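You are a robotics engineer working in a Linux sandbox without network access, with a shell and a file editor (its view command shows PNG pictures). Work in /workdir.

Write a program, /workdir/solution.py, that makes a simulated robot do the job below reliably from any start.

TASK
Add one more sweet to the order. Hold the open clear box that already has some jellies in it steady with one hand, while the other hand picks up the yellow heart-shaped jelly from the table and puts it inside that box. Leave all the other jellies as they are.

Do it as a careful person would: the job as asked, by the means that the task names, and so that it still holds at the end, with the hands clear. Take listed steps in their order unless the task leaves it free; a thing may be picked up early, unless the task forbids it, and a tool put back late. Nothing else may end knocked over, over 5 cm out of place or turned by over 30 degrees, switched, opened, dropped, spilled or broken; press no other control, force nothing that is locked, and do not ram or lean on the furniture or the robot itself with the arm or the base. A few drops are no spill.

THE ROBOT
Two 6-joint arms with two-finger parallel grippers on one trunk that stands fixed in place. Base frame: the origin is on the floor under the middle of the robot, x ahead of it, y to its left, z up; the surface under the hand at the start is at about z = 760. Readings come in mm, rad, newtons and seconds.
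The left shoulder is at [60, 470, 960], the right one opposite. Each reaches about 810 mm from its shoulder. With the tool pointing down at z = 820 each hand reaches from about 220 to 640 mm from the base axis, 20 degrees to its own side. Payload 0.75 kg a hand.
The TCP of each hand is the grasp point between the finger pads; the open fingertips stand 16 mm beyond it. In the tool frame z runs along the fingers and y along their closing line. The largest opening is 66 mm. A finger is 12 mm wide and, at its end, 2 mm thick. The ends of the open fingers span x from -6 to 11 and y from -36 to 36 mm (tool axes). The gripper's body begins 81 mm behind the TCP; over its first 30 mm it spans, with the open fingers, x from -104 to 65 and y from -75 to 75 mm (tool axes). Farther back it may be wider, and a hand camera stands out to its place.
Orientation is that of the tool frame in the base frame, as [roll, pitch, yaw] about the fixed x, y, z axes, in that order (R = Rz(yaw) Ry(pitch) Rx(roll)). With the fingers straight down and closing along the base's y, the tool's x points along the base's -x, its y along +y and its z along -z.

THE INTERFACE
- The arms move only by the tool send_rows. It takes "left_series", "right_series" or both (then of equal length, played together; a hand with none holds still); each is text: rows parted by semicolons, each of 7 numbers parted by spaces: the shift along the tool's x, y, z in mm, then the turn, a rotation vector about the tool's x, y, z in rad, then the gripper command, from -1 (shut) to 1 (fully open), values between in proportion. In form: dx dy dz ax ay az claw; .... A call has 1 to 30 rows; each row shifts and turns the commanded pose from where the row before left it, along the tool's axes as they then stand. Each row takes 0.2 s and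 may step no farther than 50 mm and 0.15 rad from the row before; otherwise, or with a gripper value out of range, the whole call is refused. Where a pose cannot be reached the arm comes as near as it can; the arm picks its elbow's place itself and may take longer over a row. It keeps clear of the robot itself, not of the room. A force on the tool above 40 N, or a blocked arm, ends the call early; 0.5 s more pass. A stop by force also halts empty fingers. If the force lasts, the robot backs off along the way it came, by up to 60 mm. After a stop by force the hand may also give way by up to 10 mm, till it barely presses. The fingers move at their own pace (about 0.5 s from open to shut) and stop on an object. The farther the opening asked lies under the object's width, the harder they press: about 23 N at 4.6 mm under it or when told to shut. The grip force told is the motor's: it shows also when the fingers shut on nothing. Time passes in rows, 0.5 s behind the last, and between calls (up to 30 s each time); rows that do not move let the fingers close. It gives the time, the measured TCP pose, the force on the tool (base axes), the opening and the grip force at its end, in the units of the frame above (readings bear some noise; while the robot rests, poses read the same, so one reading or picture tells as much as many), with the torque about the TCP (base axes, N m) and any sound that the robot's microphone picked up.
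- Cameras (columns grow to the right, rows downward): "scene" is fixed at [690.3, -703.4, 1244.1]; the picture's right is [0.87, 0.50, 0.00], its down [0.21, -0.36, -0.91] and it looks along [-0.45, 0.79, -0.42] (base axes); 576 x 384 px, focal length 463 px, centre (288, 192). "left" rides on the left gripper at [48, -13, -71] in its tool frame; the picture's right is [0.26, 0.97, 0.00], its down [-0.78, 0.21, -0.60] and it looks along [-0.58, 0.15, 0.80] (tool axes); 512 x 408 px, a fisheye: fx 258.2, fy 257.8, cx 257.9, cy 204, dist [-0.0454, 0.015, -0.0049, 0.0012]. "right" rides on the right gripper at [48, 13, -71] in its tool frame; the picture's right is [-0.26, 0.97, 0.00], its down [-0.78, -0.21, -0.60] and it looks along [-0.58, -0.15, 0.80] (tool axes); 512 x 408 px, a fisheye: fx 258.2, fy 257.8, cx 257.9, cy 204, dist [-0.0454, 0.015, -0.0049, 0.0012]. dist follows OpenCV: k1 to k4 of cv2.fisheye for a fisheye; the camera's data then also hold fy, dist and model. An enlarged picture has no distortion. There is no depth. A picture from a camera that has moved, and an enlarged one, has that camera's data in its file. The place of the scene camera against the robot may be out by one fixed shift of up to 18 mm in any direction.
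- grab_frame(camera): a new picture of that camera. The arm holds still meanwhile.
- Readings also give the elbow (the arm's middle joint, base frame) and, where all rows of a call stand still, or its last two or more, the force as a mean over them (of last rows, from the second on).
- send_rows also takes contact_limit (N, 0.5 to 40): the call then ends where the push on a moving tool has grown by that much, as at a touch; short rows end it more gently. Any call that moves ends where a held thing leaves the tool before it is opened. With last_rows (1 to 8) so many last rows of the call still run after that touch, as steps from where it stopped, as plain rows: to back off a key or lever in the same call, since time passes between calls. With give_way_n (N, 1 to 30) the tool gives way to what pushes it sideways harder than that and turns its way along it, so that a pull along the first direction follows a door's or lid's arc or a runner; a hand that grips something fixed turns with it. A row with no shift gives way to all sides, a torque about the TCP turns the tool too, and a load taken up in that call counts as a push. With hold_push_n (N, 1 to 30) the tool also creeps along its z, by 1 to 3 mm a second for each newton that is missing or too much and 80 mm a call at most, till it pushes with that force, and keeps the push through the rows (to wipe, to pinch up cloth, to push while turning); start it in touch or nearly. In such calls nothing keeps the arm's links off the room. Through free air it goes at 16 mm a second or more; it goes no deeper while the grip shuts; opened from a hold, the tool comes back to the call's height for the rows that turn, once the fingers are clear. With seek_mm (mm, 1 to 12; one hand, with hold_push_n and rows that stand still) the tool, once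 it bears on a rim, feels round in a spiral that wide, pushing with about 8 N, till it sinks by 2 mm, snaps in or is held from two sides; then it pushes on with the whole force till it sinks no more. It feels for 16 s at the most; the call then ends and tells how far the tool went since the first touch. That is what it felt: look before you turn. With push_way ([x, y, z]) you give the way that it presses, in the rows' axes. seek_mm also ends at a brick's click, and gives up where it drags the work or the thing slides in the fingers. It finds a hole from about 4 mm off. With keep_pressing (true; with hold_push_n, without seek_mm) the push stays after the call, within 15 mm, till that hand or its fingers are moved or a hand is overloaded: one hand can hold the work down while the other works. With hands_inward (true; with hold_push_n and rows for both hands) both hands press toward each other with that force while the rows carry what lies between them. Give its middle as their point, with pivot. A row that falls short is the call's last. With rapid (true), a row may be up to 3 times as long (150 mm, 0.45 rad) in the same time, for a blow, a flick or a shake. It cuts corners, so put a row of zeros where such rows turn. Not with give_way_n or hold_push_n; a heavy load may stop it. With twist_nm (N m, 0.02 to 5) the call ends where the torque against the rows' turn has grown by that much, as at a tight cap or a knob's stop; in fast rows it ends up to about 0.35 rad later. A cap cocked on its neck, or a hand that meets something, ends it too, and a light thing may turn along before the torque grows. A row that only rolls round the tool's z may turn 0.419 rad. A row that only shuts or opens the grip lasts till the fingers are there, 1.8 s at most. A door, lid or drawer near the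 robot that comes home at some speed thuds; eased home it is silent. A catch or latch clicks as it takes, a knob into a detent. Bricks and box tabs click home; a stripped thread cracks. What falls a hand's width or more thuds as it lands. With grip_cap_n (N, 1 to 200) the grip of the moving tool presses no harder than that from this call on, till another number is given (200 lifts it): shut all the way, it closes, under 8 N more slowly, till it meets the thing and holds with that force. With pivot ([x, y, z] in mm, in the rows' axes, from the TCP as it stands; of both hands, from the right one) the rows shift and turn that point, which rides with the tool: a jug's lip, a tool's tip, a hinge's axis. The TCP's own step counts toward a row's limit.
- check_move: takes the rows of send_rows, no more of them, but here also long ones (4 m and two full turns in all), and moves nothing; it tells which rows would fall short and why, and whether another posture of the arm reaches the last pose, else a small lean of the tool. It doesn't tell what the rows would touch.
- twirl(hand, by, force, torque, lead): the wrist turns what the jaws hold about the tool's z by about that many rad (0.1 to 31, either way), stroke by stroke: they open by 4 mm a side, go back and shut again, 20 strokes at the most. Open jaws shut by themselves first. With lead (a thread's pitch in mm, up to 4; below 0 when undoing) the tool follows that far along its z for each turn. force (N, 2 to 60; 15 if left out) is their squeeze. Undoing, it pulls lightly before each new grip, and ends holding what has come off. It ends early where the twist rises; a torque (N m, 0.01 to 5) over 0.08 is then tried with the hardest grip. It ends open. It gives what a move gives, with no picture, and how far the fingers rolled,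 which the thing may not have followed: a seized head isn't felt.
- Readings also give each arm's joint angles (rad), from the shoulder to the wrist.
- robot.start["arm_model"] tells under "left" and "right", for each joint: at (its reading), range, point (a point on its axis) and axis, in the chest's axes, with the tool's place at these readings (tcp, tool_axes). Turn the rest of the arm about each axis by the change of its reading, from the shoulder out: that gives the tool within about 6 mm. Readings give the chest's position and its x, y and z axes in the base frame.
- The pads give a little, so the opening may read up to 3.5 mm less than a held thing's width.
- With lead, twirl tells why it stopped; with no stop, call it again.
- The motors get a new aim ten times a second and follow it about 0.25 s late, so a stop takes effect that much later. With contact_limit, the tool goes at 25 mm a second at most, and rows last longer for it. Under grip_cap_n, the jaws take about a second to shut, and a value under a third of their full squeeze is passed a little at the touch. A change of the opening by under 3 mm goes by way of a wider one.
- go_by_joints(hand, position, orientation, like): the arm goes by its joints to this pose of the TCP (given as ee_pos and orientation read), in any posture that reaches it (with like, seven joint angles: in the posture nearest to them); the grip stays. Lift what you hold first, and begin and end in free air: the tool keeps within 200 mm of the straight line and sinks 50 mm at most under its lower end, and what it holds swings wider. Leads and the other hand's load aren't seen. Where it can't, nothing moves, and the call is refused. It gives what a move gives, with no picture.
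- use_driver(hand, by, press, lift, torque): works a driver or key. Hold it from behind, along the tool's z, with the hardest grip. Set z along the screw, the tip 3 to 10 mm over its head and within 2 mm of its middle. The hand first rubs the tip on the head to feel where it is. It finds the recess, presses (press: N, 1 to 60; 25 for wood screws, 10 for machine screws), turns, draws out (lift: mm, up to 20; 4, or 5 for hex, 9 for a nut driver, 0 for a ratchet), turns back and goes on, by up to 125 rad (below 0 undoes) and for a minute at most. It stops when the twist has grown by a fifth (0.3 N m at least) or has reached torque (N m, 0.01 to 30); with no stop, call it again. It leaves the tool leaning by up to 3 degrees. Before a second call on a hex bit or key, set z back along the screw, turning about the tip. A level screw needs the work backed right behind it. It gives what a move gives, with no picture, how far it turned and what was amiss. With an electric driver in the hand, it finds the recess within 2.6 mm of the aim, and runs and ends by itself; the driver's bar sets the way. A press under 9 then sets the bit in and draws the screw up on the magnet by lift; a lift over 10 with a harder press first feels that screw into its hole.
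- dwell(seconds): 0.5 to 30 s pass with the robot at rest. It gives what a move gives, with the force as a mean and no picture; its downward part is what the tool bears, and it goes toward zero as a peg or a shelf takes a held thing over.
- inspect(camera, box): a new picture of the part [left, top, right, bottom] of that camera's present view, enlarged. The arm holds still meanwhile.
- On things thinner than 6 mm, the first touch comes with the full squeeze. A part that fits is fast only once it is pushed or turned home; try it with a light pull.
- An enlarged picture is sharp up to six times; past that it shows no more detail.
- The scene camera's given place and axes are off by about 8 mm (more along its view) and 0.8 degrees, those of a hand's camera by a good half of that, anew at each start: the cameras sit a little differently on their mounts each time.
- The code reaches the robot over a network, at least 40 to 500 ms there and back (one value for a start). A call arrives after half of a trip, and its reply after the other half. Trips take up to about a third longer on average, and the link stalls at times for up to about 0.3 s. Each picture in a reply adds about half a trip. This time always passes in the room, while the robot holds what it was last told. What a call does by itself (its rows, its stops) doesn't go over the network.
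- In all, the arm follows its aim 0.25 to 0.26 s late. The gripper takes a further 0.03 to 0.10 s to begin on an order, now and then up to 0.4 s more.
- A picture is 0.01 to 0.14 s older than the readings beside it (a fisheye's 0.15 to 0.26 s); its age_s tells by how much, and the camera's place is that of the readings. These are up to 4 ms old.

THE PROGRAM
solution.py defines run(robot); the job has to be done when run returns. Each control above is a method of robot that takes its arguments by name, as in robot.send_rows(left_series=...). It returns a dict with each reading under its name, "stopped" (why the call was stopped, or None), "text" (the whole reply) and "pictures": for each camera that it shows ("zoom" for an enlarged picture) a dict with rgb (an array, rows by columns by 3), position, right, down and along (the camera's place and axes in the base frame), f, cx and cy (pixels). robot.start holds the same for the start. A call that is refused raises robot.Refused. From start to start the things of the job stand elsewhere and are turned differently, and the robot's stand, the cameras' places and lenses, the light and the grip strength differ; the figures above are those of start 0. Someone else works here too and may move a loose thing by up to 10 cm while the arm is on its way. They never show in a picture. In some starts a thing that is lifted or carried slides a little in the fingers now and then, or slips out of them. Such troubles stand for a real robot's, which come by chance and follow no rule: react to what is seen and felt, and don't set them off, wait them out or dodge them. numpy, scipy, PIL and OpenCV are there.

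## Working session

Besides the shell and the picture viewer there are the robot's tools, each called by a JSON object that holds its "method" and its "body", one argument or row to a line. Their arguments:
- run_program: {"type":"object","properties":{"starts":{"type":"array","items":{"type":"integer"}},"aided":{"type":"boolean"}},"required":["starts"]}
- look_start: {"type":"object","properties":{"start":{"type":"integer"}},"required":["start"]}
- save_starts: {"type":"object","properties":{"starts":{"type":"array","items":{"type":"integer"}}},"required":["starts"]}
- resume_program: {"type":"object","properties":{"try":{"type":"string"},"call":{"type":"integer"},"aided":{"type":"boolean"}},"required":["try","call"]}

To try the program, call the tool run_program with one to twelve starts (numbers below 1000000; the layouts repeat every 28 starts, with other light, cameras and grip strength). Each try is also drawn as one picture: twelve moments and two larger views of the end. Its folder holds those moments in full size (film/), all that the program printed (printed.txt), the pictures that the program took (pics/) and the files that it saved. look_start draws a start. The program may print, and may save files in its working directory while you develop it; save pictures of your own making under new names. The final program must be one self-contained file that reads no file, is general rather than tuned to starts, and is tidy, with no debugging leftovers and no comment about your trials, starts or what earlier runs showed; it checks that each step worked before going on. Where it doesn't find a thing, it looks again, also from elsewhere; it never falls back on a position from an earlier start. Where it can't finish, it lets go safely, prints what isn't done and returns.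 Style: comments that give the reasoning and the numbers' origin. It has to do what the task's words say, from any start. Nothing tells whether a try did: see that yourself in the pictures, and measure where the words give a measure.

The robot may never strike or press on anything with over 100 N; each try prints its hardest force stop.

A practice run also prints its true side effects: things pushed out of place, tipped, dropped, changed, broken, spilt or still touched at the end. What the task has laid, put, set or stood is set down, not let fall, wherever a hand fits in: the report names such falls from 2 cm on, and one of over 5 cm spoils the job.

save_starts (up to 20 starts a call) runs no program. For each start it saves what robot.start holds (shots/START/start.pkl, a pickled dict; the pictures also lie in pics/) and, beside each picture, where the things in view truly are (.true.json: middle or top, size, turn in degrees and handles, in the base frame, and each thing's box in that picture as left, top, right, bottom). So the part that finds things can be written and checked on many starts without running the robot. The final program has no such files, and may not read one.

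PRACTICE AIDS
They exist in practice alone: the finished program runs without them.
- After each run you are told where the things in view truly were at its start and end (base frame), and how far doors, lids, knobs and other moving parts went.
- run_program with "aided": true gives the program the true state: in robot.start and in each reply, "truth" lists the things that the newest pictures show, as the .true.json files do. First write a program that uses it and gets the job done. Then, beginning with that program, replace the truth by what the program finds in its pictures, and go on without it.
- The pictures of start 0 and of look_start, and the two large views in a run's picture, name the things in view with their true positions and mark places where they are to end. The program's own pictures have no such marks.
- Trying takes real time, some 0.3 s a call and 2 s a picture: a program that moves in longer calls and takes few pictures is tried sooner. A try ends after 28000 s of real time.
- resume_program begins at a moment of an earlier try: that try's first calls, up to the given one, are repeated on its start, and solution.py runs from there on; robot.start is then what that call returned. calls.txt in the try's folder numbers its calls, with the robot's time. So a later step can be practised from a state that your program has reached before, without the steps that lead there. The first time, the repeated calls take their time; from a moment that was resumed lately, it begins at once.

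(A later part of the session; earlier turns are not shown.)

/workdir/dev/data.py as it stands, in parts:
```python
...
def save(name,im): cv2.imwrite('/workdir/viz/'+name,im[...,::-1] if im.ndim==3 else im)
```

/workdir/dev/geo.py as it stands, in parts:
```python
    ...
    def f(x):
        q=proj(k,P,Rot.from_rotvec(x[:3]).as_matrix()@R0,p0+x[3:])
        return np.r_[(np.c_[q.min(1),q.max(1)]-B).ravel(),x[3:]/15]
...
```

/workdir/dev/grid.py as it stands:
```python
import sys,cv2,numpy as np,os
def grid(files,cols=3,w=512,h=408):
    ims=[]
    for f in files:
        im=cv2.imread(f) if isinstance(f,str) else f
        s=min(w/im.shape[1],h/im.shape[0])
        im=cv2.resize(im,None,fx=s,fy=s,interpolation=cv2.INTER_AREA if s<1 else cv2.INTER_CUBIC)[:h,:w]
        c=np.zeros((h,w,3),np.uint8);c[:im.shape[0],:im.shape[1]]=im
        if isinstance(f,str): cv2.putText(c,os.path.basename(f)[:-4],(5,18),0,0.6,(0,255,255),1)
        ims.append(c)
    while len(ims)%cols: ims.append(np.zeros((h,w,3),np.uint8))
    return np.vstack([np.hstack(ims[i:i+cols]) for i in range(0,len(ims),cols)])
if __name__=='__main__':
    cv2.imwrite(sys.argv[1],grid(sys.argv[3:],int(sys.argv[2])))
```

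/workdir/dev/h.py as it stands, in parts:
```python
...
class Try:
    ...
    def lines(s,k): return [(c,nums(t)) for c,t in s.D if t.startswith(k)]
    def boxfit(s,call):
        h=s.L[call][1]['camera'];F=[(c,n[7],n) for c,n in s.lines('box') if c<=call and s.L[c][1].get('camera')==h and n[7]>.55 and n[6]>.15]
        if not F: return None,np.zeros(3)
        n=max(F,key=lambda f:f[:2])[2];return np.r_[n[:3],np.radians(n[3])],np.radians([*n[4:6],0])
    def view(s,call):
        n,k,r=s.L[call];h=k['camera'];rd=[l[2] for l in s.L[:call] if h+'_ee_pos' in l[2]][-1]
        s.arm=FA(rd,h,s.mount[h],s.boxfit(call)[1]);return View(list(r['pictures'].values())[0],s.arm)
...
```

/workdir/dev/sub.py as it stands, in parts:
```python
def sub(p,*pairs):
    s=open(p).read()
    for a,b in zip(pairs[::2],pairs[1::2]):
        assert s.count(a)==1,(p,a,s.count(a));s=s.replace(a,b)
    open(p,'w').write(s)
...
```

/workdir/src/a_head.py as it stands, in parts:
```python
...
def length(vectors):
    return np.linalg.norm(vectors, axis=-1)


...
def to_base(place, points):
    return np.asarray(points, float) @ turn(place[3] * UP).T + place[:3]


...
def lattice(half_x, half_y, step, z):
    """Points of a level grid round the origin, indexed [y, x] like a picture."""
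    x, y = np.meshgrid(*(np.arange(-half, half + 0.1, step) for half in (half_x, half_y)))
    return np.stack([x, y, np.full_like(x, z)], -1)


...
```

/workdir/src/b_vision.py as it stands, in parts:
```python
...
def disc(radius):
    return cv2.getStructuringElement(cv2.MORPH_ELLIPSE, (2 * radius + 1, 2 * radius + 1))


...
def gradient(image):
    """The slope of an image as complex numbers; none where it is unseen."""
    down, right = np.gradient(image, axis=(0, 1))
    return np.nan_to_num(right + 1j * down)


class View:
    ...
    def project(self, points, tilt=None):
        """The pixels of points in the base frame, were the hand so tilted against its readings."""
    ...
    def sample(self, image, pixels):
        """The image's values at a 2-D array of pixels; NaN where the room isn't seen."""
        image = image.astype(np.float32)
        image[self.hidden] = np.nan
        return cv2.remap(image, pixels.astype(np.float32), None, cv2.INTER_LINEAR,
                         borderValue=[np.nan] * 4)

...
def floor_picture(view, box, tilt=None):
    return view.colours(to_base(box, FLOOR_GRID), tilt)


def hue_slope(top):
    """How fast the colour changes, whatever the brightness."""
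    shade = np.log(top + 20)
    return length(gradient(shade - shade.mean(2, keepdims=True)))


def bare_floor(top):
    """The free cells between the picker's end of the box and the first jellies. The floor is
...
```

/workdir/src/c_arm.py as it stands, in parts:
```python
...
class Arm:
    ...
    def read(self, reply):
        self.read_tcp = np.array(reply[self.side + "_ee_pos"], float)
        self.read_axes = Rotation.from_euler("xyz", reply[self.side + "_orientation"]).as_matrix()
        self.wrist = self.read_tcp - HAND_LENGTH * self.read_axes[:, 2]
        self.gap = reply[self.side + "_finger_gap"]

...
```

```bash
cd /workdir && cat src/c_arm.py src/d_plan.py
```

```text
# ---------------------------------------------------------------- the arms

HAND_LENGTH = 200.0  # wrist to TCP, from the arm model
OPEN = 66.0
# Shoulder to wrist is 606 mm at full stretch. Beyond about 590 the elbow's friction reads as
# a force near the 40 N at which the robot stops, so farther places are reached by leaning.
REACH = 588.0
# The wrist bends by 126 degrees and rolls by 175 either way; 12 are left for corrections.
BEND_RANGE, ROLL_RANGE = np.radians([114, 163])
# Half the angle by which friction lets each joint trail its aim, taken on the low side.
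SLACK = np.radians([0.1, 0.8, 0.25, 0.0, 0.1, 0.0])


def pointing_down(yaw):
    return turn(yaw * UP) @ np.diag([-1.0, 1.0, -1.0])


def corner(side, other_side, opposite):
    """The angle between two sides of a triangle."""
    cosine = (side ** 2 + other_side ** 2 - opposite ** 2) / (2 * side * other_side)
    return np.arccos(np.clip(cosine, -1, 1))


def lean_into_reach(axes, to_shoulder, from_wrist, reach):
    """Lean tool axes toward the shoulder, about a point on the tool's axis that lies
    `from_wrist` ahead of the wrist, by just as much as brings the wrist within reach."""
    allowed = corner(length(to_shoulder), from_wrist, reach)
    lean = np.maximum(np.arccos(-(unit(to_shoulder) @ axes[:, 2])) - allowed, 0)
    return turn(unit(np.cross(to_shoulder, axes[:, 2])) * lean[..., None]) @ axes


class Arm:
    """One arm with its camera. Poses given to it and told by it are corrected ones: the
    readings, turned about the wrist by the tilt that its pictures of the box have shown."""

    def __init__(self, robot, side):
        self.robot, self.side = robot, side
        joints = np.array(robot.start["arm_model"][side]["point"]) + robot.start["chest position"]
        self.shoulder = joints[1]
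        self.upper, self.fore = length(np.diff(joints[[1, 3, 5]], axis=0))
        self.mount, self.tilt = np.zeros(3), np.zeros(3)
        self.box = None  # the box's place as this arm sees it
        self.opening, self.reach = OPEN, REACH
        self.read(robot.start)
        self.reset_aim()

    def read(self, reply):
        self.read_tcp = np.array(reply[self.side + "_ee_pos"], float)
        self.read_axes = Rotation.from_euler("xyz", reply[self.side + "_orientation"]).as_matrix()
        self.wrist = self.read_tcp - HAND_LENGTH * self.read_axes[:, 2]
        self.gap = reply[self.side + "_finger_gap"]

    def reset_aim(self):
        """Take the commanded pose to be the measured one, as the robot does after a stop."""
        self.aim, self.slack = self.angles(self.read_tcp, self.read_axes), np.zeros(6)

    @property
    def axes(self):
        return turn(self.tilt) @ self.read_axes

    @property
    def tcp(self):
        return self.wrist + HAND_LENGTH * self.axes[:, 2]

    def angles(self, tcp, axes):
        """Waist, shoulder (from upright), elbow (from straight) and the three wrist angles."""
        x, y, z = wrist = tcp - HAND_LENGTH * axes[:, 2] - self.shoulder
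        waist = np.arctan2(y, x)
        shoulder = np.arctan2(np.hypot(x, y), z) - corner(self.upper, length(wrist), self.fore)
        elbow = np.pi - corner(self.upper, self.fore, length(wrist))
        forearm = Rotation.from_euler("ZY", [waist, shoulder + elbow])
        hand = forearm.inv() * Rotation.from_matrix(axes)
        return np.r_[waist, shoulder, elbow, hand.as_euler("ZYZ")]

    def pose(self, angles):
        """The TCP and the tool axes at these angles."""
        upper_arm = Rotation.from_euler("ZY", angles[:2])
        forearm = upper_arm * Rotation.from_euler("Y", angles[2])
        axes = (forearm * Rotation.from_euler("ZYZ", angles[3:])).as_matrix()
        wrist = self.shoulder + upper_arm.apply(self.upper * UP) + forearm.apply(self.fore * UP)
        return wrist + HAND_LENGTH * axes[:, 2], axes

    def reaching(self, point, axes, ahead=0.0):
        """The pose nearest to these axes that has the point `ahead` of the TCP."""
        # Near full stretch a few mm of reach take a big swing of the elbow, which upsets the
        # height. So there the lean makes up the difference, and the elbow only turns slightly
        # along with the shoulder: that way the two joints' friction cancels in the force read.
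        climb = (point - self.tcp - ahead * self.axes[:, 2])[2]
        reach = length(self.wrist - self.shoulder) + 0.02 * climb
        reach = reach if -6 < reach - self.reach < 3 else self.reach
        axes = lean_into_reach(axes, self.shoulder - point, HAND_LENGTH + ahead, reach)
        return point - ahead * axes[:, 2], axes

    def send(self, rows, **options):
        """Play rows of shift and turn; tells whether they ran as told."""
        claw = 2 * self.opening / OPEN - 1
        for first in range(0, len(rows), 30):
            series = ";".join(" ".join("%.5f" % value for value in (*row, claw))
                              for row in rows[first:first + 30])
            reply = self.robot.send_rows(**{self.side + "_series": series}, **options)
            self.read(reply)
            if reply["stopped"] or "out of reach" in reply["text"]:
                dbg('STOP', reply["stopped"] or reply["text"][-200:])
                self.reset_aim()
                self.reach = max(self.reach - 3, REACH - 12)  # in case it was the elbow's friction
                return False
        return True

    def move(self, tcp, axes, pace):
        """One straight move, `pace` mm a row. A joint that reverses is first sent through its
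        slack; else it would stand still while the others swing the hand off its line."""
        read_axes = turn(self.tilt).T @ axes
        way = tcp + HAND_LENGTH * (read_axes - axes)[:, 2] - self.read_tcp
        start = self.angles(self.read_tcp, self.read_axes)
        swing = self.angles(self.read_tcp + way, read_axes) - start
        count = 1 + int(max(length(way) / pace, abs(swing).sum() / 0.09))  # of 0.15 rad allowed
        rows, last = [], start
        for share in np.arange(1, count + 1) / count:
            now = self.angles(self.read_tcp + share * way, self.pose(start + share * swing)[1])
            slack = np.clip(self.slack + 6 * (now - last), -SLACK, SLACK)
            aim = self.aim + now - last + slack - self.slack
            (old_tcp, old_axes), (new_tcp, new_axes) = self.pose(self.aim), self.pose(aim)
            rows.append([*(new_tcp - old_tcp) @ old_axes,
                         *Rotation.from_matrix(old_axes.T @ new_axes).as_rotvec()])
            self.aim, self.slack, last = aim, slack, now
        return self.send(rows + [np.zeros(6)] * 2)  # pictures are up to 0.26 s old: come to rest

    def go(self, tcp, axes, pace=20.0, tolerance=8.0):
        """Move, and make up what the soft joints fall short by; False if the robot stopped it."""
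        for _ in range(3):
            if not self.move(tcp, axes, pace):
                return False
            dbg(' go', self.side, tcp, self.tcp - tcp, 'reach %.1f' % np.linalg.norm(self.wrist - self.shoulder), self.gap)
            if length(self.tcp - tcp) < tolerance:
                break
        return True

    def hover(self, point, yaw, distance):
        """Point at something from this far above, as near to the yaw as the wrist can roll."""
        x, y, _ = point - self.shoulder
        yaw = np.clip(yaw, np.arctan2(y, x) - ROLL_RANGE, np.arctan2(y, x) + ROLL_RANGE)
        self.go(*self.reaching(np.array(point), pointing_down(yaw), distance), tolerance=20)

    def approach(self, tcp, axes, rise):
        """One stage of a way down, `rise` over its end: the lower, the slower and more exact.
        The joints stick and slip by some 3 mm, so a smaller miss isn't worth correcting."""
        return self.go(tcp, axes, pace=6 + rise / 12, tolerance=4.5 + rise / 20)

    def rise_to(self, height):
        """Go straight up; nothing may move sideways until this has worked."""
        for _ in range(6):
            if self.tcp[2] > height - 10:
                return
            self.go(*self.reaching(np.r_[self.tcp[:2], height], self.axes), pace=12)
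        raise Unfinished(f"the {self.side} hand can't rise")

    def set_fingers(self, opening, **options):
        self.opening = opening
        self.send([np.zeros(6)] * 6, **options)  # under a force cap they take a good second
        dbg('fingers', self.side, self.gap)

    def picture(self):
        return self.robot.grab_frame(camera=self.side)["pictures"][self.side]

    def look(self):
        return View(self.picture(), self)

    def look_closely(self, view, point, radius):
        """An enlarged view round a point; `view` is a wide one from the present pose."""
        height, width = view.hidden.shape
        half = min(view.lens["f"] * radius / length(view.origin - point), 150)
        column, row = np.clip(view.project(point), half, [width - half, height - half])
        frame = [int(column - half), int(row - half), int(column + half), int(row + half)]
        return View(self.robot.inspect(camera=self.side, box=frame)["pictures"]["zoom"], self)


# ---------------------------------------------------------------- where the hand fits

GRIP_DEPTH = 12.0  # the heart's middle beyond the TCP: the fingertips end 7 mm over the table
RELEASE_GAP = 46.0  # frees the heart by 4 mm a side


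def hand_points(gap):
    """Points on the fingers and the underside of the gripper, in tool axes."""
    faces = [(2.5, 0, 20, 76, -73),  # middle x, y, half sizes, z: the fingers' rail,
             (56, -13, 12, 12, -70),  # the hand's camera,
             (-30, 0, 8, 12, -87), (-86, 0, 24, 24, -97)]  # a bracket and what it carries
    parts = [finger_points(gap, -1), finger_points(gap, 1)]
    parts += [lattice(half_x, half_y, 8, z) + [x, y, 0] for x, y, half_x, half_y, z in faces]
    return np.vstack([part.reshape(-1, 3) for part in parts])


def held_points(lie, heart, tcp, axes):
    """The heart's points in tool axes, once the closing fingers have centred it."""
    points = (to_base(heart, lie.rings[:, ::5].reshape(-1, 3)) - tcp) @ axes
    return points - [0, (points[:, 1].min() + points[:, 1].max()) / 2, 0]


def beyond_wall(points):
    """How far points (box axes) lie outside the box's sloping inner wall; inside is negative."""
    half_x, half_y, radius = (np.interp(points[..., 2], [0, RIM_TOP], sizes)
                              for sizes in zip(BOX_FOOT, RIM_INNER))
    x, y = abs(points[..., 0]) - half_x + radius, abs(points[..., 1]) - half_y + radius
    return np.hypot(np.maximum(x, 0), np.maximum(y, 0)) + np.minimum(np.maximum(x, y), 0) - radius


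def distance_to(taken, grid, points):
    """Level distance from points to the cells of a grid that are taken; inside is negative."""
    step = grid[0, 1, 0] - grid[0, 0, 0]
    if not taken.any():
        return np.full(points.shape[:-1], 1000.0)
    distance = np.where(taken, 0.5 - ndimage.distance_transform_edt(taken),
                        ndimage.distance_transform_edt(~taken) - 0.5)
    column, row, _ = np.moveaxis((points - grid[0, 0]) / step, -1, 0)
    return step * ndimage.map_coordinates(distance, [row, column], order=1, mode="nearest")


def plan_setting_down(free, shoulder, reach, heart):
    """The best tool pose for letting go, in box axes: (point GRIP_DEPTH ahead, axes, clearance).
    `heart` holds the heart's points in tool axes.

    The fingers close across the box with the camera away from the shoulder, as that is the
    only way that the hand can lean toward the shoulder without its camera meeting the rim.
    """
    body = np.vstack([heart, hand_points(RELEASE_GAP)]) - GRIP_DEPTH * UP
    fingers = body[:, 2] > -80
    spots = FLOOR_GRID[:, ::2].reshape(-1, 3)
    spots = spots[(distance_to(~free, FLOOR_GRID, spots) > 12) & (beyond_wall(spots) < -20)]
    if not len(spots):
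        raise Unfinished("the box has no free floor for it")
    plans = []
    for drop in (2, 5, 8, 11):  # the heart's lowest point over the floor as the fingers open
        for yaw, roll in np.radians([(yaw, roll) for yaw in (86, 90, 94) for roll in (-8, 0, 8)]):
            upright = pointing_down(yaw) @ turn([roll, 0, 0])
            middles = spots.copy()
            for _ in range(2):  # a leaning heart hangs lower, which in turn changes the lean
                axes = lean_into_reach(upright, shoulder - middles, HAND_LENGTH + GRIP_DEPTH, reach)
                middles[:, 2] = FLOOR_TOP + drop - (axes[:, 2] @ body[:len(heart)].T).min(1)
            points = middles[:, None] + body @ axes.transpose(0, 2, 1)
            # The wall counts as 30 mm thick, so that it can't pass between the hand's points.
            wall = np.maximum(abs(beyond_wall(points) - 15) - 15, points[..., 2] - RIM_TOP - 1)
            low = points[:, points[..., 2].min(0) < STACK_TOP + 20]
            jellies = np.maximum(distance_to(~free, FLOOR_GRID, low), low[..., 2] - STACK_TOP)
            jellies[:, len(heart):] -= 3  # a finger could topple a stack: it keeps farther off
            rooms = np.array([wall[:, fingers].min(1), wall[:, ~fingers].min(1), jellies.min(1)])
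            # The hand is steered to about 3 mm. Less room than that is worth a few mm of drop.
            risk = np.exp(-rooms / 3).sum(0) + 0.12 * drop + 0.5 * abs(roll)
            best = risk.argmin()
            plans.append((risk[best], middles[best], axes[best], rooms[:, best].min()))
    return min(plans, key=lambda plan: plan[0])[1:]


def tall_things(views, grid):
    """The cells of a grid at rim height that may be taken: no view shows cloth behind them.
    Boxes are milky, cloth has little blue; nearer to the robot than all cloth, the table ends."""
    clear = np.zeros(grid.shape[:2], bool)
    for view in views:
        top = view.colours(grid)
        cloth = top[..., 2] < 0.65 * top.max(2)
        clear |= cloth | (grid[..., 0] < grid[0, cloth.any(0).argmax(), 0])
    return cv2.morphologyEx((~clear).astype(np.uint8), cv2.MORPH_OPEN, disc(6)) > 0


def plan_grip(arm, lie, heart, views):
    """(point, tool axes, clearance) of the best grip, in the heart's axes. First the hand must
    keep off the boxes; next the heart should jut out little on the camera's side, where the
    jellies will be; last, the wrist should be rolled the way that it will be over the box."""
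    grid = lattice(160, 160, 4, RIM_TOP) + [*heart[:2], TABLE]
    tall = tall_things(views, grid) | (beyond_wall(to_local(arm.box, grid)) < 10)
    steps = 8 * np.vstack([np.eye(3), -np.eye(3)])
    away = distance_to(tall, grid, heart[:3] + steps) @ steps
    grips = []
    for lean in np.radians([0, 10, 20]):  # the hand leans away from a box only where it has to
        for point, yaw in lie.grips:
            axes = turn(lean * unit(np.cross(UP, away))) @ pointing_down(heart[3] + yaw)
            point = point + OPEN / 2 * abs(axes[2, 1]) * UP  # keeps the lower tip off the table
            tcp, reached = arm.reaching(to_base(heart, point), axes, GRIP_DEPTH)
            *_, bend, roll = arm.angles(tcp, reached)
            if bend < BEND_RANGE and abs(roll) < ROLL_RANGE:
                points = tcp + hand_points(OPEN) @ reached.T
                above = points[:, 2] - heart[2] - LID_TOP
                room = np.maximum(distance_to(tall, grid, points), above).min()
                jut = held_points(lie, heart, tcp, reached)[:, 0].max()
                merit = min(room, 20) + min(room, 0) - jut + roll
                grips.append((merit, point, turn(-heart[3] * UP) @ axes, room))
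                dbg('grip', np.degrees(lean), np.degrees(roll), room, jut)
        _, point, axes, room = max(grips, key=lambda grip: grip[0])
        if room > 0:
            break
    return point, axes, room
```

```bash
cd /workdir && cat src/e_job.py; cat dev/h.py dev/tops.py dev/final.sh dev/build.sh
```

```text
# ---------------------------------------------------------------- the job

CLEAR = TABLE + 160  # TCP height at which fingers and heart pass 25 mm over every box
BOX_GRIP, HEART_GRIP = 15, 4  # N: firm on the wall, gentle on the jelly


class Job:
    def __init__(self, robot):
        self.robot = robot
        self.picker, self.holder = Arm(robot, "left"), Arm(robot, "right")
        self.home = None  # the holder's pose when it first took hold of the box
        self.free = None  # free cells of the box's floor before the heart goes in
        self.before = None  # how that floor looked from the picker
        self.spot = None  # the heart's middle and the tool axes for setting it down, in box axes
        self.taken = None  # the picker's pose when it last gripped the heart
        self.held = None  # the heart's points in tool axes, from that grip
        self.lost = None  # the picker's place when the heart last left it

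    def calibrate(self):
        """Find each camera's place on its mount. Where the fingertips show badly, as against
        the dark floor, hold them over the table instead."""
        for arm in (self.picker, self.holder):
            fits = [calibrate_mount(arm, self.robot.start["pictures"][arm.side])]
            for x, yaw in ((400, 0.0), (330, 0.0), (420, 0.8), (420, -0.8)):
                if fits[-1][1] < 0.85:
                    arm.rise_to(CLEAR)
                    arm.hover([x, arm.shoulder[1] / 2, TABLE], yaw, 240)
                    fits.append(calibrate_mount(arm, arm.picture()))
            arm.mount, agreement = max(fits, key=lambda fit: fit[1])
            if agreement < 0.5:
                raise Unfinished(f"the {arm.side} camera doesn't show its fingertips")

    # ---- finding the box

    def accept_box(self, arm, view, fit):
        """Take a fit of the rim as this arm's knowledge, with the box's y toward the picker."""
        box, tilt, _ = fit
        if to_local(box, self.picker.shoulder)[1] < 0:
            box[3] += np.pi
        box[3] = wrap(box[3])
        arm.box = box
        arm.tilt = view.tilt = tilt

    def track_box(self, arm):
        """Fit the rim again from the present pose; False if the box is no longer there."""
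        view = arm.look()
        fit = fit_rim(view, arm.box, rough=False)
        if fit is None or length(fit[0][:3] - arm.box[:3]) > 15:
            return False
        self.accept_box(arm, view, fit)
        return True

    def view_box(self, arm, side):
        """Look at the whole box from above, between the fingers, with the camera over the box's
        end on this side (1: toward the picker). Gives the view, or None."""
        for distance in (210, 180, 240):
            point = to_base(arm.box, [0, 20 * side, RIM_TOP])
            arm.hover(point, arm.box[3] - np.pi + side * np.pi / 2, distance)
            view = arm.look()
            fit = find_box(view, arm.box)
            if fit is not None:
                self.accept_box(arm, view, fit)
                if fit[2] > 0.68:  # from here the rim agrees by about 0.8
                    return view
        return None

    def search_box(self):
        """Find the box with the holding hand: from where it is, then from posts over the table."""
        arm = self.holder
        for post in (None, (400, -150), (450, -300), (450, -50), (330, -250)):
            if post is not None:
                arm.hover([*post, TABLE], 0.0, 330)
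            view = arm.look()
            fit = find_box(view)
            if fit is not None:
                self.accept_box(arm, view, fit)
                view = self.view_box(arm, 1)
                if view is not None:
                    return view
        raise Unfinished("the open box wasn't found")

    # ---- holding the box

    def hold_pose(self, rise):
        """Astride the long wall on the holder's side, well away from the picker's end, with the
        fingertips 20 mm under the rim."""
        arm = self.holder
        side = np.sign(to_local(arm.box, arm.shoulder)[0])
        point = to_base(arm.box, [side * (RIM_INNER[0] + 1), -55, RIM_TOP - 4 + rise])
        return arm.reaching(point, pointing_down(arm.box[3] - np.pi / 2))

    def hold_box(self):
        """See to it that the wall is pinched, looking again at each stage of the way down."""
        arm = self.holder
        if self.box_is_held():
            return
        self.stand_by(self.picker)
        for _ in range(4):
            if arm.opening < OPEN:
                arm.set_fingers(OPEN)
            arm.rise_to(CLEAR)
            view = self.search_box()
            self.free = bare_floor(floor_picture(view, arm.box))
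            if all(arm.approach(*self.hold_pose(rise), rise) and self.track_box(arm)
                   for rise in (130, 65, 30, 0)):
                arm.set_fingers(20)
                arm.set_fingers(0, grip_cap_n=BOX_GRIP)
                if self.box_is_held():
                    self.home = self.home or (arm.tcp, arm.axes)
                    self.bear_down()
                    return
        raise Unfinished("the box's wall couldn't be gripped")

    def box_is_held(self):
        """The rim keeps the shut fingers about 8 mm apart."""
        if self.holder.opening > 0:
            return False
        self.holder.read(self.robot.dwell(seconds=0.5))
        return 3 < self.holder.gap < 14

    def bear_down(self):
        """A soft arm creeps on the way it last went, so end by easing the box onto the table."""
        self.holder.move(self.holder.tcp - 2 * UP, self.holder.axes, pace=1)

    def slide_box(self, goal):
        """Slide the held box over the table at 40 mm/s; slower, it judders and jellies creep."""
        tcp, axes = self.home
        if self.holder.go(np.r_[goal[:2], tcp[2]], axes, pace=8):
            self.bear_down()
        elif self.box_is_held():
            raise Unfinished("the box doesn't slide")
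        self.hold_box()

    def return_box(self):
        """Slide the box back to its place, if it has been drawn nearer."""
        for _ in range(3):
            if self.home is None or length(self.holder.tcp - self.home[0]) < 15:
                return
            self.hold_box()
            self.slide_box(self.home[0])
        raise Unfinished("it doesn't follow the hand")

    # ---- the room in the box

    def view_floor(self):
        view = self.view_box(self.picker, -1)
        if view is None:
            raise Unfinished("the picking hand doesn't see the box")
        return floor_picture(view, self.picker.box)

    def survey_floor(self):
        """Look into the box with the picking hand, and see that it can get at the free floor."""
        self.picker.box = self.holder.box.copy()
        point, yaw = FlatHeart.grips[0]
        heart = held_points(FlatHeart, np.zeros(4), point + GRIP_DEPTH * UP, pointing_down(yaw))
        for _ in range(3):
            self.before = self.view_floor()
            self.free |= bare_floor(self.before)
            if self.plan_spot(heart) > -2:  # the clearances are taken some mm on the safe side
                return
            self.draw_box_nearer(heart)
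        raise Unfinished("the free part of the box is out of reach")

    def plan_spot(self, heart, shift=0.0):
        """Choose the spot for the heart (its points in tool axes), were the box so shifted;
        gives the clearance there."""
        arm = self.picker
        shoulder = to_local(arm.box, arm.shoulder - shift)
        *self.spot, room = plan_setting_down(self.free, shoulder, arm.reach - 1, heart)
        dbg('plan', self.spot[0], np.degrees(Rotation.from_matrix(self.spot[1] @ pointing_down(0)).as_euler('xyz')), room, heart.min(0), heart.max(0))
        return room

    def draw_box_nearer(self, heart):
        """Far off, the picker leans too much to fit in: slide the box by as little as will do."""
        arm = self.picker
        way = unit((arm.shoulder - arm.box[:3]) * [1, 1, 0])
        for shift in np.outer(np.arange(20, 170, 10), way):
            if self.plan_spot(heart, shift) > 0:
                self.slide_box(self.holder.tcp + shift)
                arm.box[:3] += shift
                break
        self.plan_spot(heart)

    def heart_in_box(self):
        """Flat, the heart covers 1200 mm2 of the floor; on its edge, about half of that."""
        return changed_area(self.before, self.view_floor()) > 300

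    # ---- taking the heart

    def on_table(self, points):
        """Places outside the order box that the picker can get at."""
        outside = beyond_wall(to_local(self.picker.box, points)) > 8
        return outside & (length((points - self.picker.shoulder)[..., :2]) < 700)

    def search_heart(self):
        """Scan the picker's side of the table from posts about a view's width apart, then from
        them again with the camera turned: (the heart's lie, its place, the views) or None."""
        arm, views = self.picker, []
        posts = [(400, 150), (330, 60), (430, 280), (520, 150), (300, 250), (560, 330)]
        lies = [FlatHeart(either_face=False)]
        if self.lost is not None:  # it has fallen there, and may lie any way up
            posts.insert(0, self.lost[:2])
            lies = [FlatHeart(either_face=True), StandingHeart()]
        for yaw in arm.box[3] - np.radians([270, 180]):
            for post in posts:
                arm.hover([*post, TABLE], yaw, 260)
                view = arm.look()
                views.append(view)
                for lie in lies:
                    for guess in lie.candidates(view, self.on_table):
                        heart = lie.fit(arm.look_closely(view, guess[:3] + 12 * UP, 60), guess)
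                        if heart is not None:
                            return lie, heart, views
        return None

    def pick_heart(self, lie, heart, views):
        """One go at taking the heart. It may be moved meanwhile, so look at each stage."""
        arm = self.picker
        # Two more views, from other sides, show how near the boxes stand to it.
        for shift, yaw in (([40, -30, 0], -2.0), ([0, 0, 0], -0.6)):
            arm.hover(heart[:3] + shift, yaw, 230)
            views.append(arm.look())
        point, axes, room = plan_grip(arm, lie, heart, views)
        if room < -12:  # more than the margin that the boxes are given
            return False
        for rise in (140, 60, 25, 0):
            above = to_base(heart, point - rise * axes[:, 2])
            goal = arm.reaching(above, turn(heart[3] * UP) @ axes, GRIP_DEPTH)
            seen = lie.fit(arm.look(), heart) if arm.approach(*goal, rise) else None
            # From farther off a place is known less well; beyond these bounds it has changed.
            if (seen is None or length(seen[:3] - heart[:3]) > 6 + rise / 5
                    or abs(wrap(seen[3] - heart[3])) > 0.25 + rise / 500):
                return False
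            heart = seen
        off = (to_base(heart, point) - arm.tcp) @ arm.axes - GRIP_DEPTH * UP
        dbg('grip off', off)
        if np.any(abs(off) > [5, 7, 5]):  # about half a pad's width
            return False
        self.taken = arm.tcp, arm.axes
        self.held = held_points(lie, heart, *self.taken)
        arm.set_fingers(0, grip_cap_n=HEART_GRIP)
        return self.heart_is_held()

    def heart_is_held(self):
        """Told to shut, the fingers stay apart by the heart's width or thickness."""
        return self.picker.opening == 0 and 5 < self.picker.gap < 45

    # ---- setting it down

    def spot_pose(self, rise):
        """The pose with the heart this high over its spot. The way in slants by a third of the
        lean, which shares the room gained higher up between the rim and the jellies."""
        arm = self.picker
        middle, axes = self.spot
        point = to_base(arm.box, middle + rise * unit(2 * UP - axes[:, 2]))
        return arm.reaching(point, turn(arm.box[3] * UP) @ axes, GRIP_DEPTH)

    def lower_heart(self):
        """Carry the heart over the rim and down to its spot; tells whether it is there."""
        arm = self.picker
        for rise in (135, 100, 65, 30, 0):
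            if not (arm.approach(*self.spot_pose(rise), rise) and self.heart_is_held()):
                return False
            # Deep in the box the camera loses the rim; until then the box has to be in sight.
            in_sight = rise > 50 and self.track_box(arm)
            if rise > 80 and not in_sight:
                return False
        return length(self.spot_pose(0)[0] - arm.tcp) < 7

    def set_heart_down(self):
        """Put the held heart on the box's floor; False if it is lost on the way."""
        arm = self.picker
        for attempt in range(5):
            arm.rise_to(CLEAR)
            arm.set_fingers(0)  # had it slipped out, they would now shut fully
            if not self.heart_is_held():
                return False
            self.hold_box()
            if attempt > 0:
                self.view_box(arm, -1)  # the box may stand elsewhere by now
            if self.plan_spot(self.held) < -4:
                self.draw_box_nearer(self.held)
            if self.lower_heart():
                dbg('release at', to_local(arm.box, arm.tcp + arm.axes @ (GRIP_DEPTH * UP)))
                arm.set_fingers(RELEASE_GAP)
                away = turn(arm.box[3] * UP) @ [0, -6, 50]  # up, and a little off the near wall
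                arm.go(*arm.reaching(arm.tcp + away, arm.axes), pace=6, tolerance=20)
                return True
        raise Unfinished("it couldn't be lowered to the box's floor")

    def put_heart_in(self):
        """Find, take and set down the heart; start over where it is moved or slips."""
        arm = self.picker
        for _ in range(8):
            found = self.search_heart()
            if found is None:
                if self.lost is None or not self.heart_in_box():
                    raise Unfinished("it wasn't found on the table")
                print("The heart is in the box, but it slipped from the fingers and fell there.")
                return
            picked = self.pick_heart(*found)
            set_down = picked and self.set_heart_down()
            if picked:
                self.lost = arm.tcp
            else:
                arm.set_fingers(OPEN)
            arm.rise_to(CLEAR)
            arm.opening = OPEN
            if set_down and self.heart_in_box():
                return
        raise Unfinished("it couldn't be picked up and carried over")

    def put_heart_back(self):
        """If the heart is still in the hand, set it down where it was taken from."""
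        arm = self.picker
        if self.heart_is_held():
            tcp, axes = self.taken
            arm.rise_to(CLEAR)
            for rise in (140, 40, 2):
                arm.approach(tcp + rise * UP, axes, rise)
            if arm.tcp[2] > tcp[2] + 15:
                raise Unfinished("the hand can't get down to the table")
            arm.set_fingers(OPEN)

    # ---- the whole

    def stand_by(self, arm):
        """Rise and wait on the arm's own side."""
        arm.rise_to(CLEAR)
        arm.hover([340, arm.shoulder[1] / 2, TABLE], 0.0, 270)

    def release_box(self):
        self.holder.set_fingers(RELEASE_GAP)
        self.stand_by(self.holder)

    def work(self):
        self.calibrate()
        self.hold_box()
        self.survey_floor()
        self.put_heart_in()


def run(robot):
    job = Job(robot)
    # The steps after the first leave things safe and tidy, however that one has ended.
    for step, undone in ((job.work, "the heart is not in the box"),
                         (job.put_heart_back, "the heart is still in the hand"),
                         (lambda: job.stand_by(job.picker), "the picking hand is not clear"),
                         (job.return_box, "the box is not back in its place"),
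                         (job.release_box, "the holding hand is not clear")):
        try:
            step()
        except (Unfinished, robot.Refused) as trouble:
            print(f"Not done: {undone}, because {trouble}.")
import sys;sys.path.insert(0,'/workdir/dev')
from data import *
from grid import grid as tile
VERB=[1]
def dbg(*a):
    if VERB[0]: print('   ',*[round(x,2) if isinstance(x,float) else x for x in a])
for f in sorted(glob.glob('/workdir/src/[a-e]_*.py')): exec(compile(open(f).read(),f,'exec'))
class FA:
    def __init__(s,r,h,mount=np.zeros(3),tilt=np.zeros(3)):
        s.side=h;s.read_tcp=np.array(r[h+'_ee_pos']);s.read_axes=Rot.from_euler('xyz',r[h+'_orientation']).as_matrix();s.gap=r[h+'_finger_gap']
        s.wrist=s.read_tcp-200*s.read_axes[:,2];s.mount=mount;s.tilt=tilt
def shot(s):
    st=pickle.load(open(f'/workdir/shots/{s}/start.pkl','rb'));T=sum([json.load(open(f))['things'] for f in glob.glob(f'/workdir/shots/{s}/pics/*.true.json')],[])
    b=[t for t in T if t['name']=='order box'][0];h=[t for t in T if t['name']=='heart jelly' and t['centre'][2]<770.5][0]
    return st,b,h
import re
def nums(t): return np.array([float(x) for x in re.findall(r'-?\d+\.?\d*',t)])
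class Try:
    "views of an earlier try, with the mount and tilt that it had then"
    def __init__(s,name):
        name=name if 'start' in name else name.replace('_','_start');s.name=name;s.L=load(name)
        s.D=[(int(l[1:l.index(']')]),l[l.index(']')+1:].strip()) for l in open(f'/workdir/runs/{name}/dbg.txt') if l[0]=='[']
        s.mount={t.split()[1]:nums(t)[:3] for c,t in s.D if t.startswith('mount')}
    def lines(s,k): return [(c,nums(t)) for c,t in s.D if t.startswith(k)]
    def boxfit(s,call):
        h=s.L[call][1]['camera'];F=[(c,n[7],n) for c,n in s.lines('box') if c<=call and s.L[c][1].get('camera')==h and n[7]>.55 and n[6]>.15]
        if not F: return None,np.zeros(3)
        n=max(F,key=lambda f:f[:2])[2];return np.r_[n[:3],np.radians(n[3])],np.radians([*n[4:6],0])
    def view(s,call):
        n,k,r=s.L[call];h=k['camera'];rd=[l[2] for l in s.L[:call] if h+'_ee_pos' in l[2]][-1]
        s.arm=FA(rd,h,s.mount[h],s.boxfit(call)[1]);return View(list(r['pictures'].values())[0],s.arm)
def overlay(v,Q,z=3,size=None):
    im=cv2.resize(v.lens['rgb'],None,fx=z,fy=z,interpolation=cv2.INTER_CUBIC);Q=(Q+.5)*z-.5
    for q in Q:cv2.circle(im,tuple((q*8).astype(int)),12,(255,0,0),-1,cv2.LINE_AA,3)
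    return im if size is None else cv2.getRectSubPix(im,(size,size),tuple(Q.mean(0).round()))
exec(open('/workdir/dev/h.py').read())
ims=[];J=np.array([(-52,41),(-5,26),(45,25)])
for n in sys.argv[1:]:
    T=Try(n)
    for c in [c for c,_ in T.lines('free')][1:]:
        v=T.view(c);box,tilt=T.boxfit(c);f=bare_floor(v,box,tilt)[0];print(n,c,box[:3],np.degrees(box[3]).round(1),np.degrees(tilt).round(1))
        t=np.nan_to_num(v.sample(v.rgb,v.project(to_base(box,lattice(80,110,.5,12))))).astype(np.uint8)
        m=cv2.resize(f.astype(np.uint8),t.shape[1::-1],interpolation=0)
        cv2.drawContours(t,cv2.findContours(m,cv2.RETR_LIST,1)[0],-1,(255,0,0),1)
        for j in J:cv2.circle(t,tuple((j+[80,110])*2),41,(0,0,255),1)
        t=t[::-1].copy();cv2.putText(t,f'{n}:{c}',(5,25),0,.7,(0,0,0),2);ims.append(t)
save('a.png',tile(ims,4,321,441))
cd /workdir; cat src/[a-e]_*.py | grep -v '^\s*dbg(' | grep -v '# DEV$' > solution.py; python -c "import solution"; wc solution.py
cd /workdir; cat src/[a-e]_*.py dev/wrap.py > solution.py; python -c "import solution"
```

```bash
cd /workdir && cat dev/data.py dev/wrap.py; cat > dev/tops.py <<'EOF'
exec(open('/workdir/dev/h.py').read())
ims=[];J=np.array([(-52,41),(-5,26),(45,25)])
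for n in sys.argv[1:]:
    T=Try(n)
    for c in [c for c,_ in T.lines('free')][1:3]:
        v=T.view(c);box,tilt=T.boxfit(c);top=floor_picture(v,box,tilt);f=bare_floor(top);print(n,c,box[:3],np.degrees(box[3]).round(1),np.degrees(tilt).round(1),f.sum()*4, np.nanmedian(top[-20:],(0,1)),np.nanpercentile(np.ptp(np.log(top[-25:]+20),2),[10,50,90]))
        t=np.nan_to_num(v.sample(v.rgb,v.project(to_base(box,lattice(80,110,.5,12))))).astype(np.uint8)
        m=cv2.resize(f.astype(np.uint8),t.shape[1::-1],interpolation=0)
        cv2.drawContours(t,cv2.findContours(m,cv2.RETR_LIST,1)[0],-1,(255,0,0),1)
        for j in J:cv2.circle(t,tuple((j+[80,110])*2),41,(0,0,255),1)
        t=t[::-1].copy();cv2.putText(t,f'{n}:{c}',(5,25),0,.7,(0,0,0),2);ims.append(t)
save('a.png',tile(ims,4,321,441))
EOF
python dev/tops.py 024_20 024_43 024_23 024_26
```

```text
import pickle,glob,sys,json,os
sys.path.insert(0,'/workdir/dev')
from geo import *
from grid import grid
np.set_printoptions(precision=1,suppress=True,linewidth=200)
def load(run): return pickle.load(open(f'/workdir/runs/{run}/log.pkl','rb'))
RUNS=['005_start%d'%s for s in(0,1,7,12,16,18,21,24)]
def pics(L):
    out={}
    for k,r in L:
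        if k=='start':
            for c,p in r['pictures'].items(): out['s_'+c]=(p,r,c)
        elif k=='szoom': out['szoom']=(r['pictures']['zoom'],r,'scene')
        elif k in('pic','zoom'):
            out[r['tag']+('z' if k=='zoom' else '')]=(list(r['pictures'].values())[0],r,r['hand'])
    return out
def truth(L):
    T=L[0][1]['truth']
    return [t for t in T if t['name']=='order box'][0],[t for t in T if t['name']=='heart jelly'][0]
def save(name,im): cv2.imwrite('/workdir/viz/'+name,im[...,::-1] if im.ndim==3 else im)


# ---- development wrapper ----
import pickle as _pk, traceback as _tb
_core = run
class _Spy:
    def __init__(s, robot):
        s._r, s.log, s.start, s.Refused = robot, [('start', {}, robot.start)], robot.start, robot.Refused
    def __getattr__(s, n):
        f = getattr(s._r, n)
        def g(**k):
            r = f(**k); s.log.append((n, k, r)); return r
        return g
_F = None
def dbg(*a):
    with np.printoptions(precision=1, suppress=True, linewidth=200):
        print('[%d]' % (len(_S.log) - 1), *[round(x, 2) if isinstance(x, float) else x for x in a], file=_F, flush=True)
def run(robot):
    global _F, _S
    _F = open('dbg.txt', 'w'); _S = _Spy(robot)
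    try: _core(_S)
    except Exception: print(_tb.format_exc()[-900:])
    finally: _pk.dump(_S.log, open('log.pkl', 'wb')); _F.close()

_ca = changed_area
def changed_area(a, b):
    r = _ca(a, b); dbg('new area', r); return r
024_20 4 [421.9 -55.9 765.6] 53.2 [-2.8  1.2  0. ] 10348 [187.8 192.9 202.5] [0.  0.1 0.2]
024_20 20 [430.2 -43.7 767.8] 54.7 [ 1.4 -0.6  0. ] 96 [213.8 221.1 227.1] [0.  0.1 0.2]
024_43 4 [ 432.7 -151.6  765.4] 54.4 [-1.  -0.3  0. ] 10524 [204.9 200.7 186.3] [0.1 0.1 0.2]
024_43 20 [ 422.5 -145.2  760.4] 52.6 [0.4 2.4 0. ] 8252 [177.9 181.7 181.6] [0.  0.  0.1]
024_23 4 [431.1 -49.8 765.2] 56.1 [0.7 0.6 0. ] 10836 [217.9 208.1 212.4] [0.  0.1 0.2]
024_23 20 [435.3 -39.5 763.8] 54.2 [ 0.1 -1.2  0. ] 8668 [209.7 197.  191.5] [0.  0.  0.2]
024_26 4 [480.6 -48.9 763. ] 53.7 [2.  0.1 0. ] 10856 [190.7 175.5 180.3] [0.  0.1 0.2]
024_26 20 [486.5 -37.4 765. ] 52.7 [ 1.4 -2.4  0. ] 8844 [190.7 179.8 188.8] [0.1 0.1 0.1]
```

View /workdir/viz/a.png

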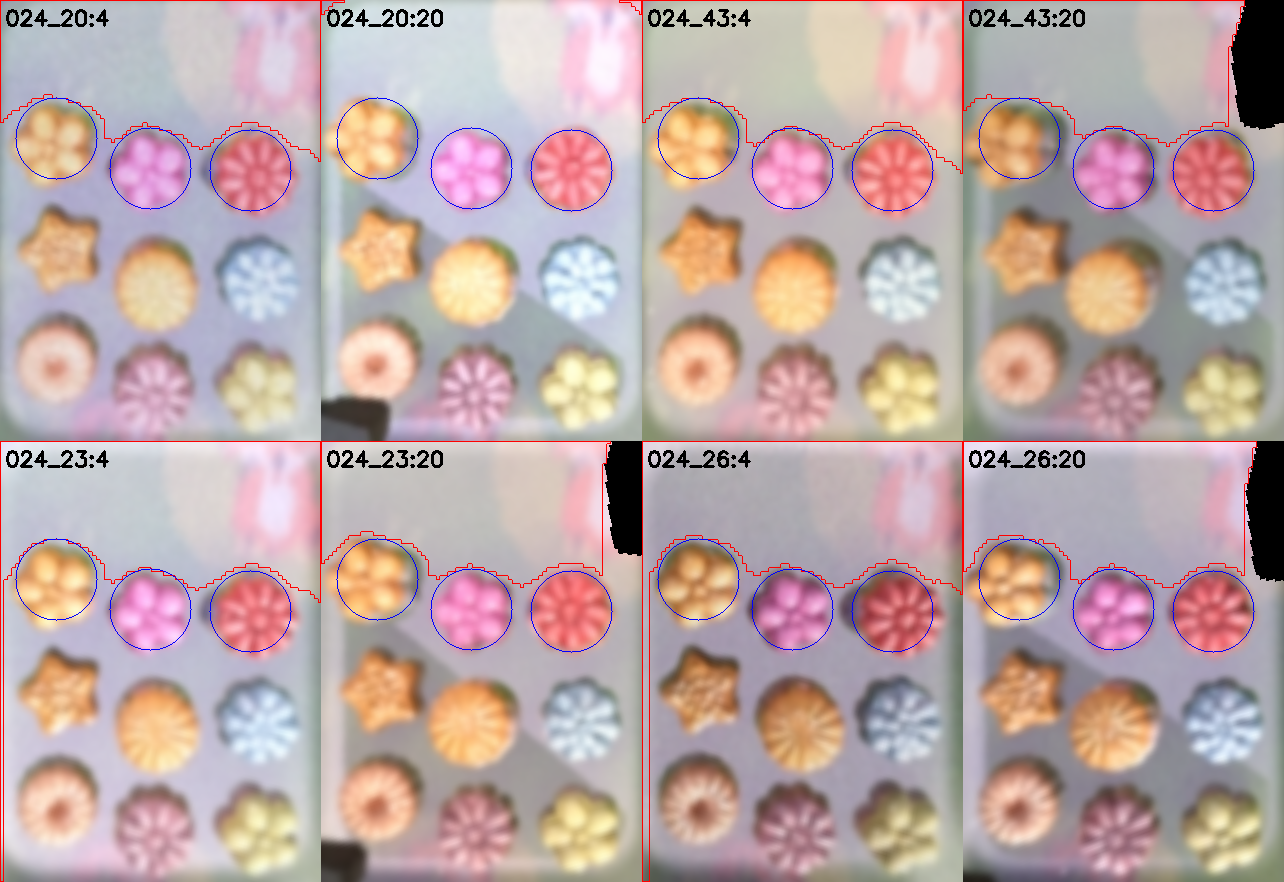

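```bash
cd /workdir && cat > dev/marks.py <<'EOF'
exec(open('/workdir/dev/h.py').read())
ims=[]
for n in sys.argv[1:]:
    T=Try(n)
    for c in [c for c,_ in T.lines('free')][1:3]:
        v=T.view(c);box,tilt=T.boxfit(c);top=floor_picture(v,box,tilt)
        shade = np.log(top + 20)
        m=np.stack([(length(gradient(shade)) > 0.08) , (hue_slope(top) > 0.04) , (np.ptp(shade, 2) > 0.4)],-1)
        marks = cv2.morphologyEx(m.any(2).astype(np.uint8), cv2.MORPH_CLOSE, disc(2))
        for t in (m.astype(np.uint8)*255, np.repeat(marks[...,None]*255,3,2)):
            t=cv2.resize(t,(321,441),interpolation=0)[::-1].copy();cv2.putText(t,f'{n}:{c}',(25,45),0,.7,(255,128,0),2);ims.append(t)
save('a.png',tile(ims,4,321,441))
EOF
python dev/marks.py 024_20 024_26
```

```text
(no output)
```

View /workdir/viz/a.png

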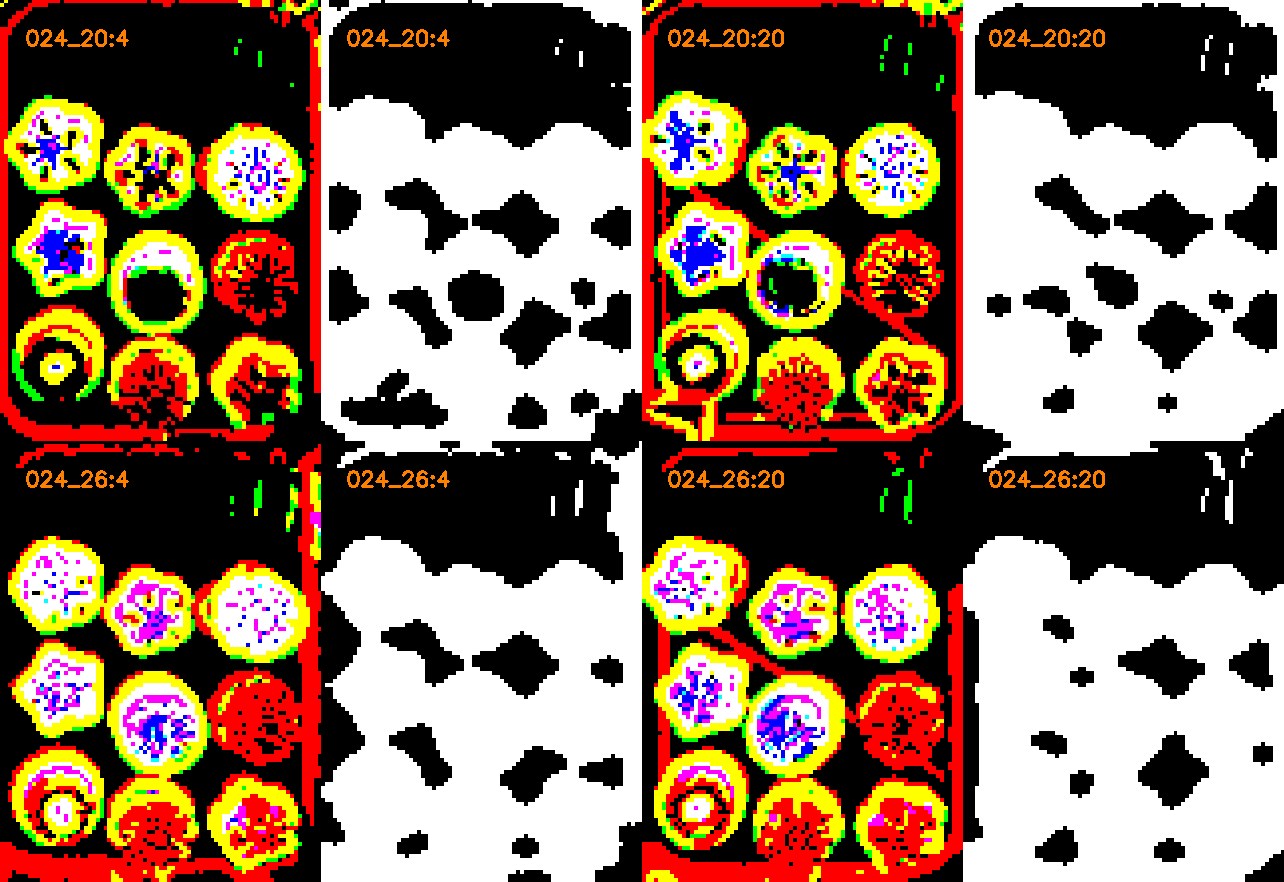

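```bash
cd /workdir && cp -r src src_v4 && python - <<'EOF'
exec(open('dev/sub.py').read())
print(open('dev/sub.py').read())
EOF
ls runs | sed 's/_start.*//' | uniq -c | tr '\n' ' '; ls runs/*/log.pkl | wc -l; for d in runs/*; do if [ -f $d/dbg.txt ] && grep -q free $d/dbg.txt; then echo $d | sed 's/runs.//;s/_start.*//'; fi; done | uniq -c | tr '\n' ' '
```

```text
def sub(p,*pairs):
    s=open(p).read()
    for a,b in zip(pairs[::2],pairs[1::2]):
        assert s.count(a)==1,(p,a,s.count(a));s=s.replace(a,b)
    open(p,'w').write(s)
def between(p,a,b,new):
    s=open(p).read();i=s.index(a);j=s.index(b,i) if b else len(s);open(p,'w').write(s[:i]+new+s[j:])

      1 003       1 004       8 005       2 006       3 007       3 008       3 009       3 010      12 011       1 012       8 013       1 014      12 018       8 019       6 020       5 021       4 022       8 023      10 024 96
      3 008       3 009       3 010      12 011       8 013      12 018       8 019       6 020       5 021       4 022       8 023      10 024 
```

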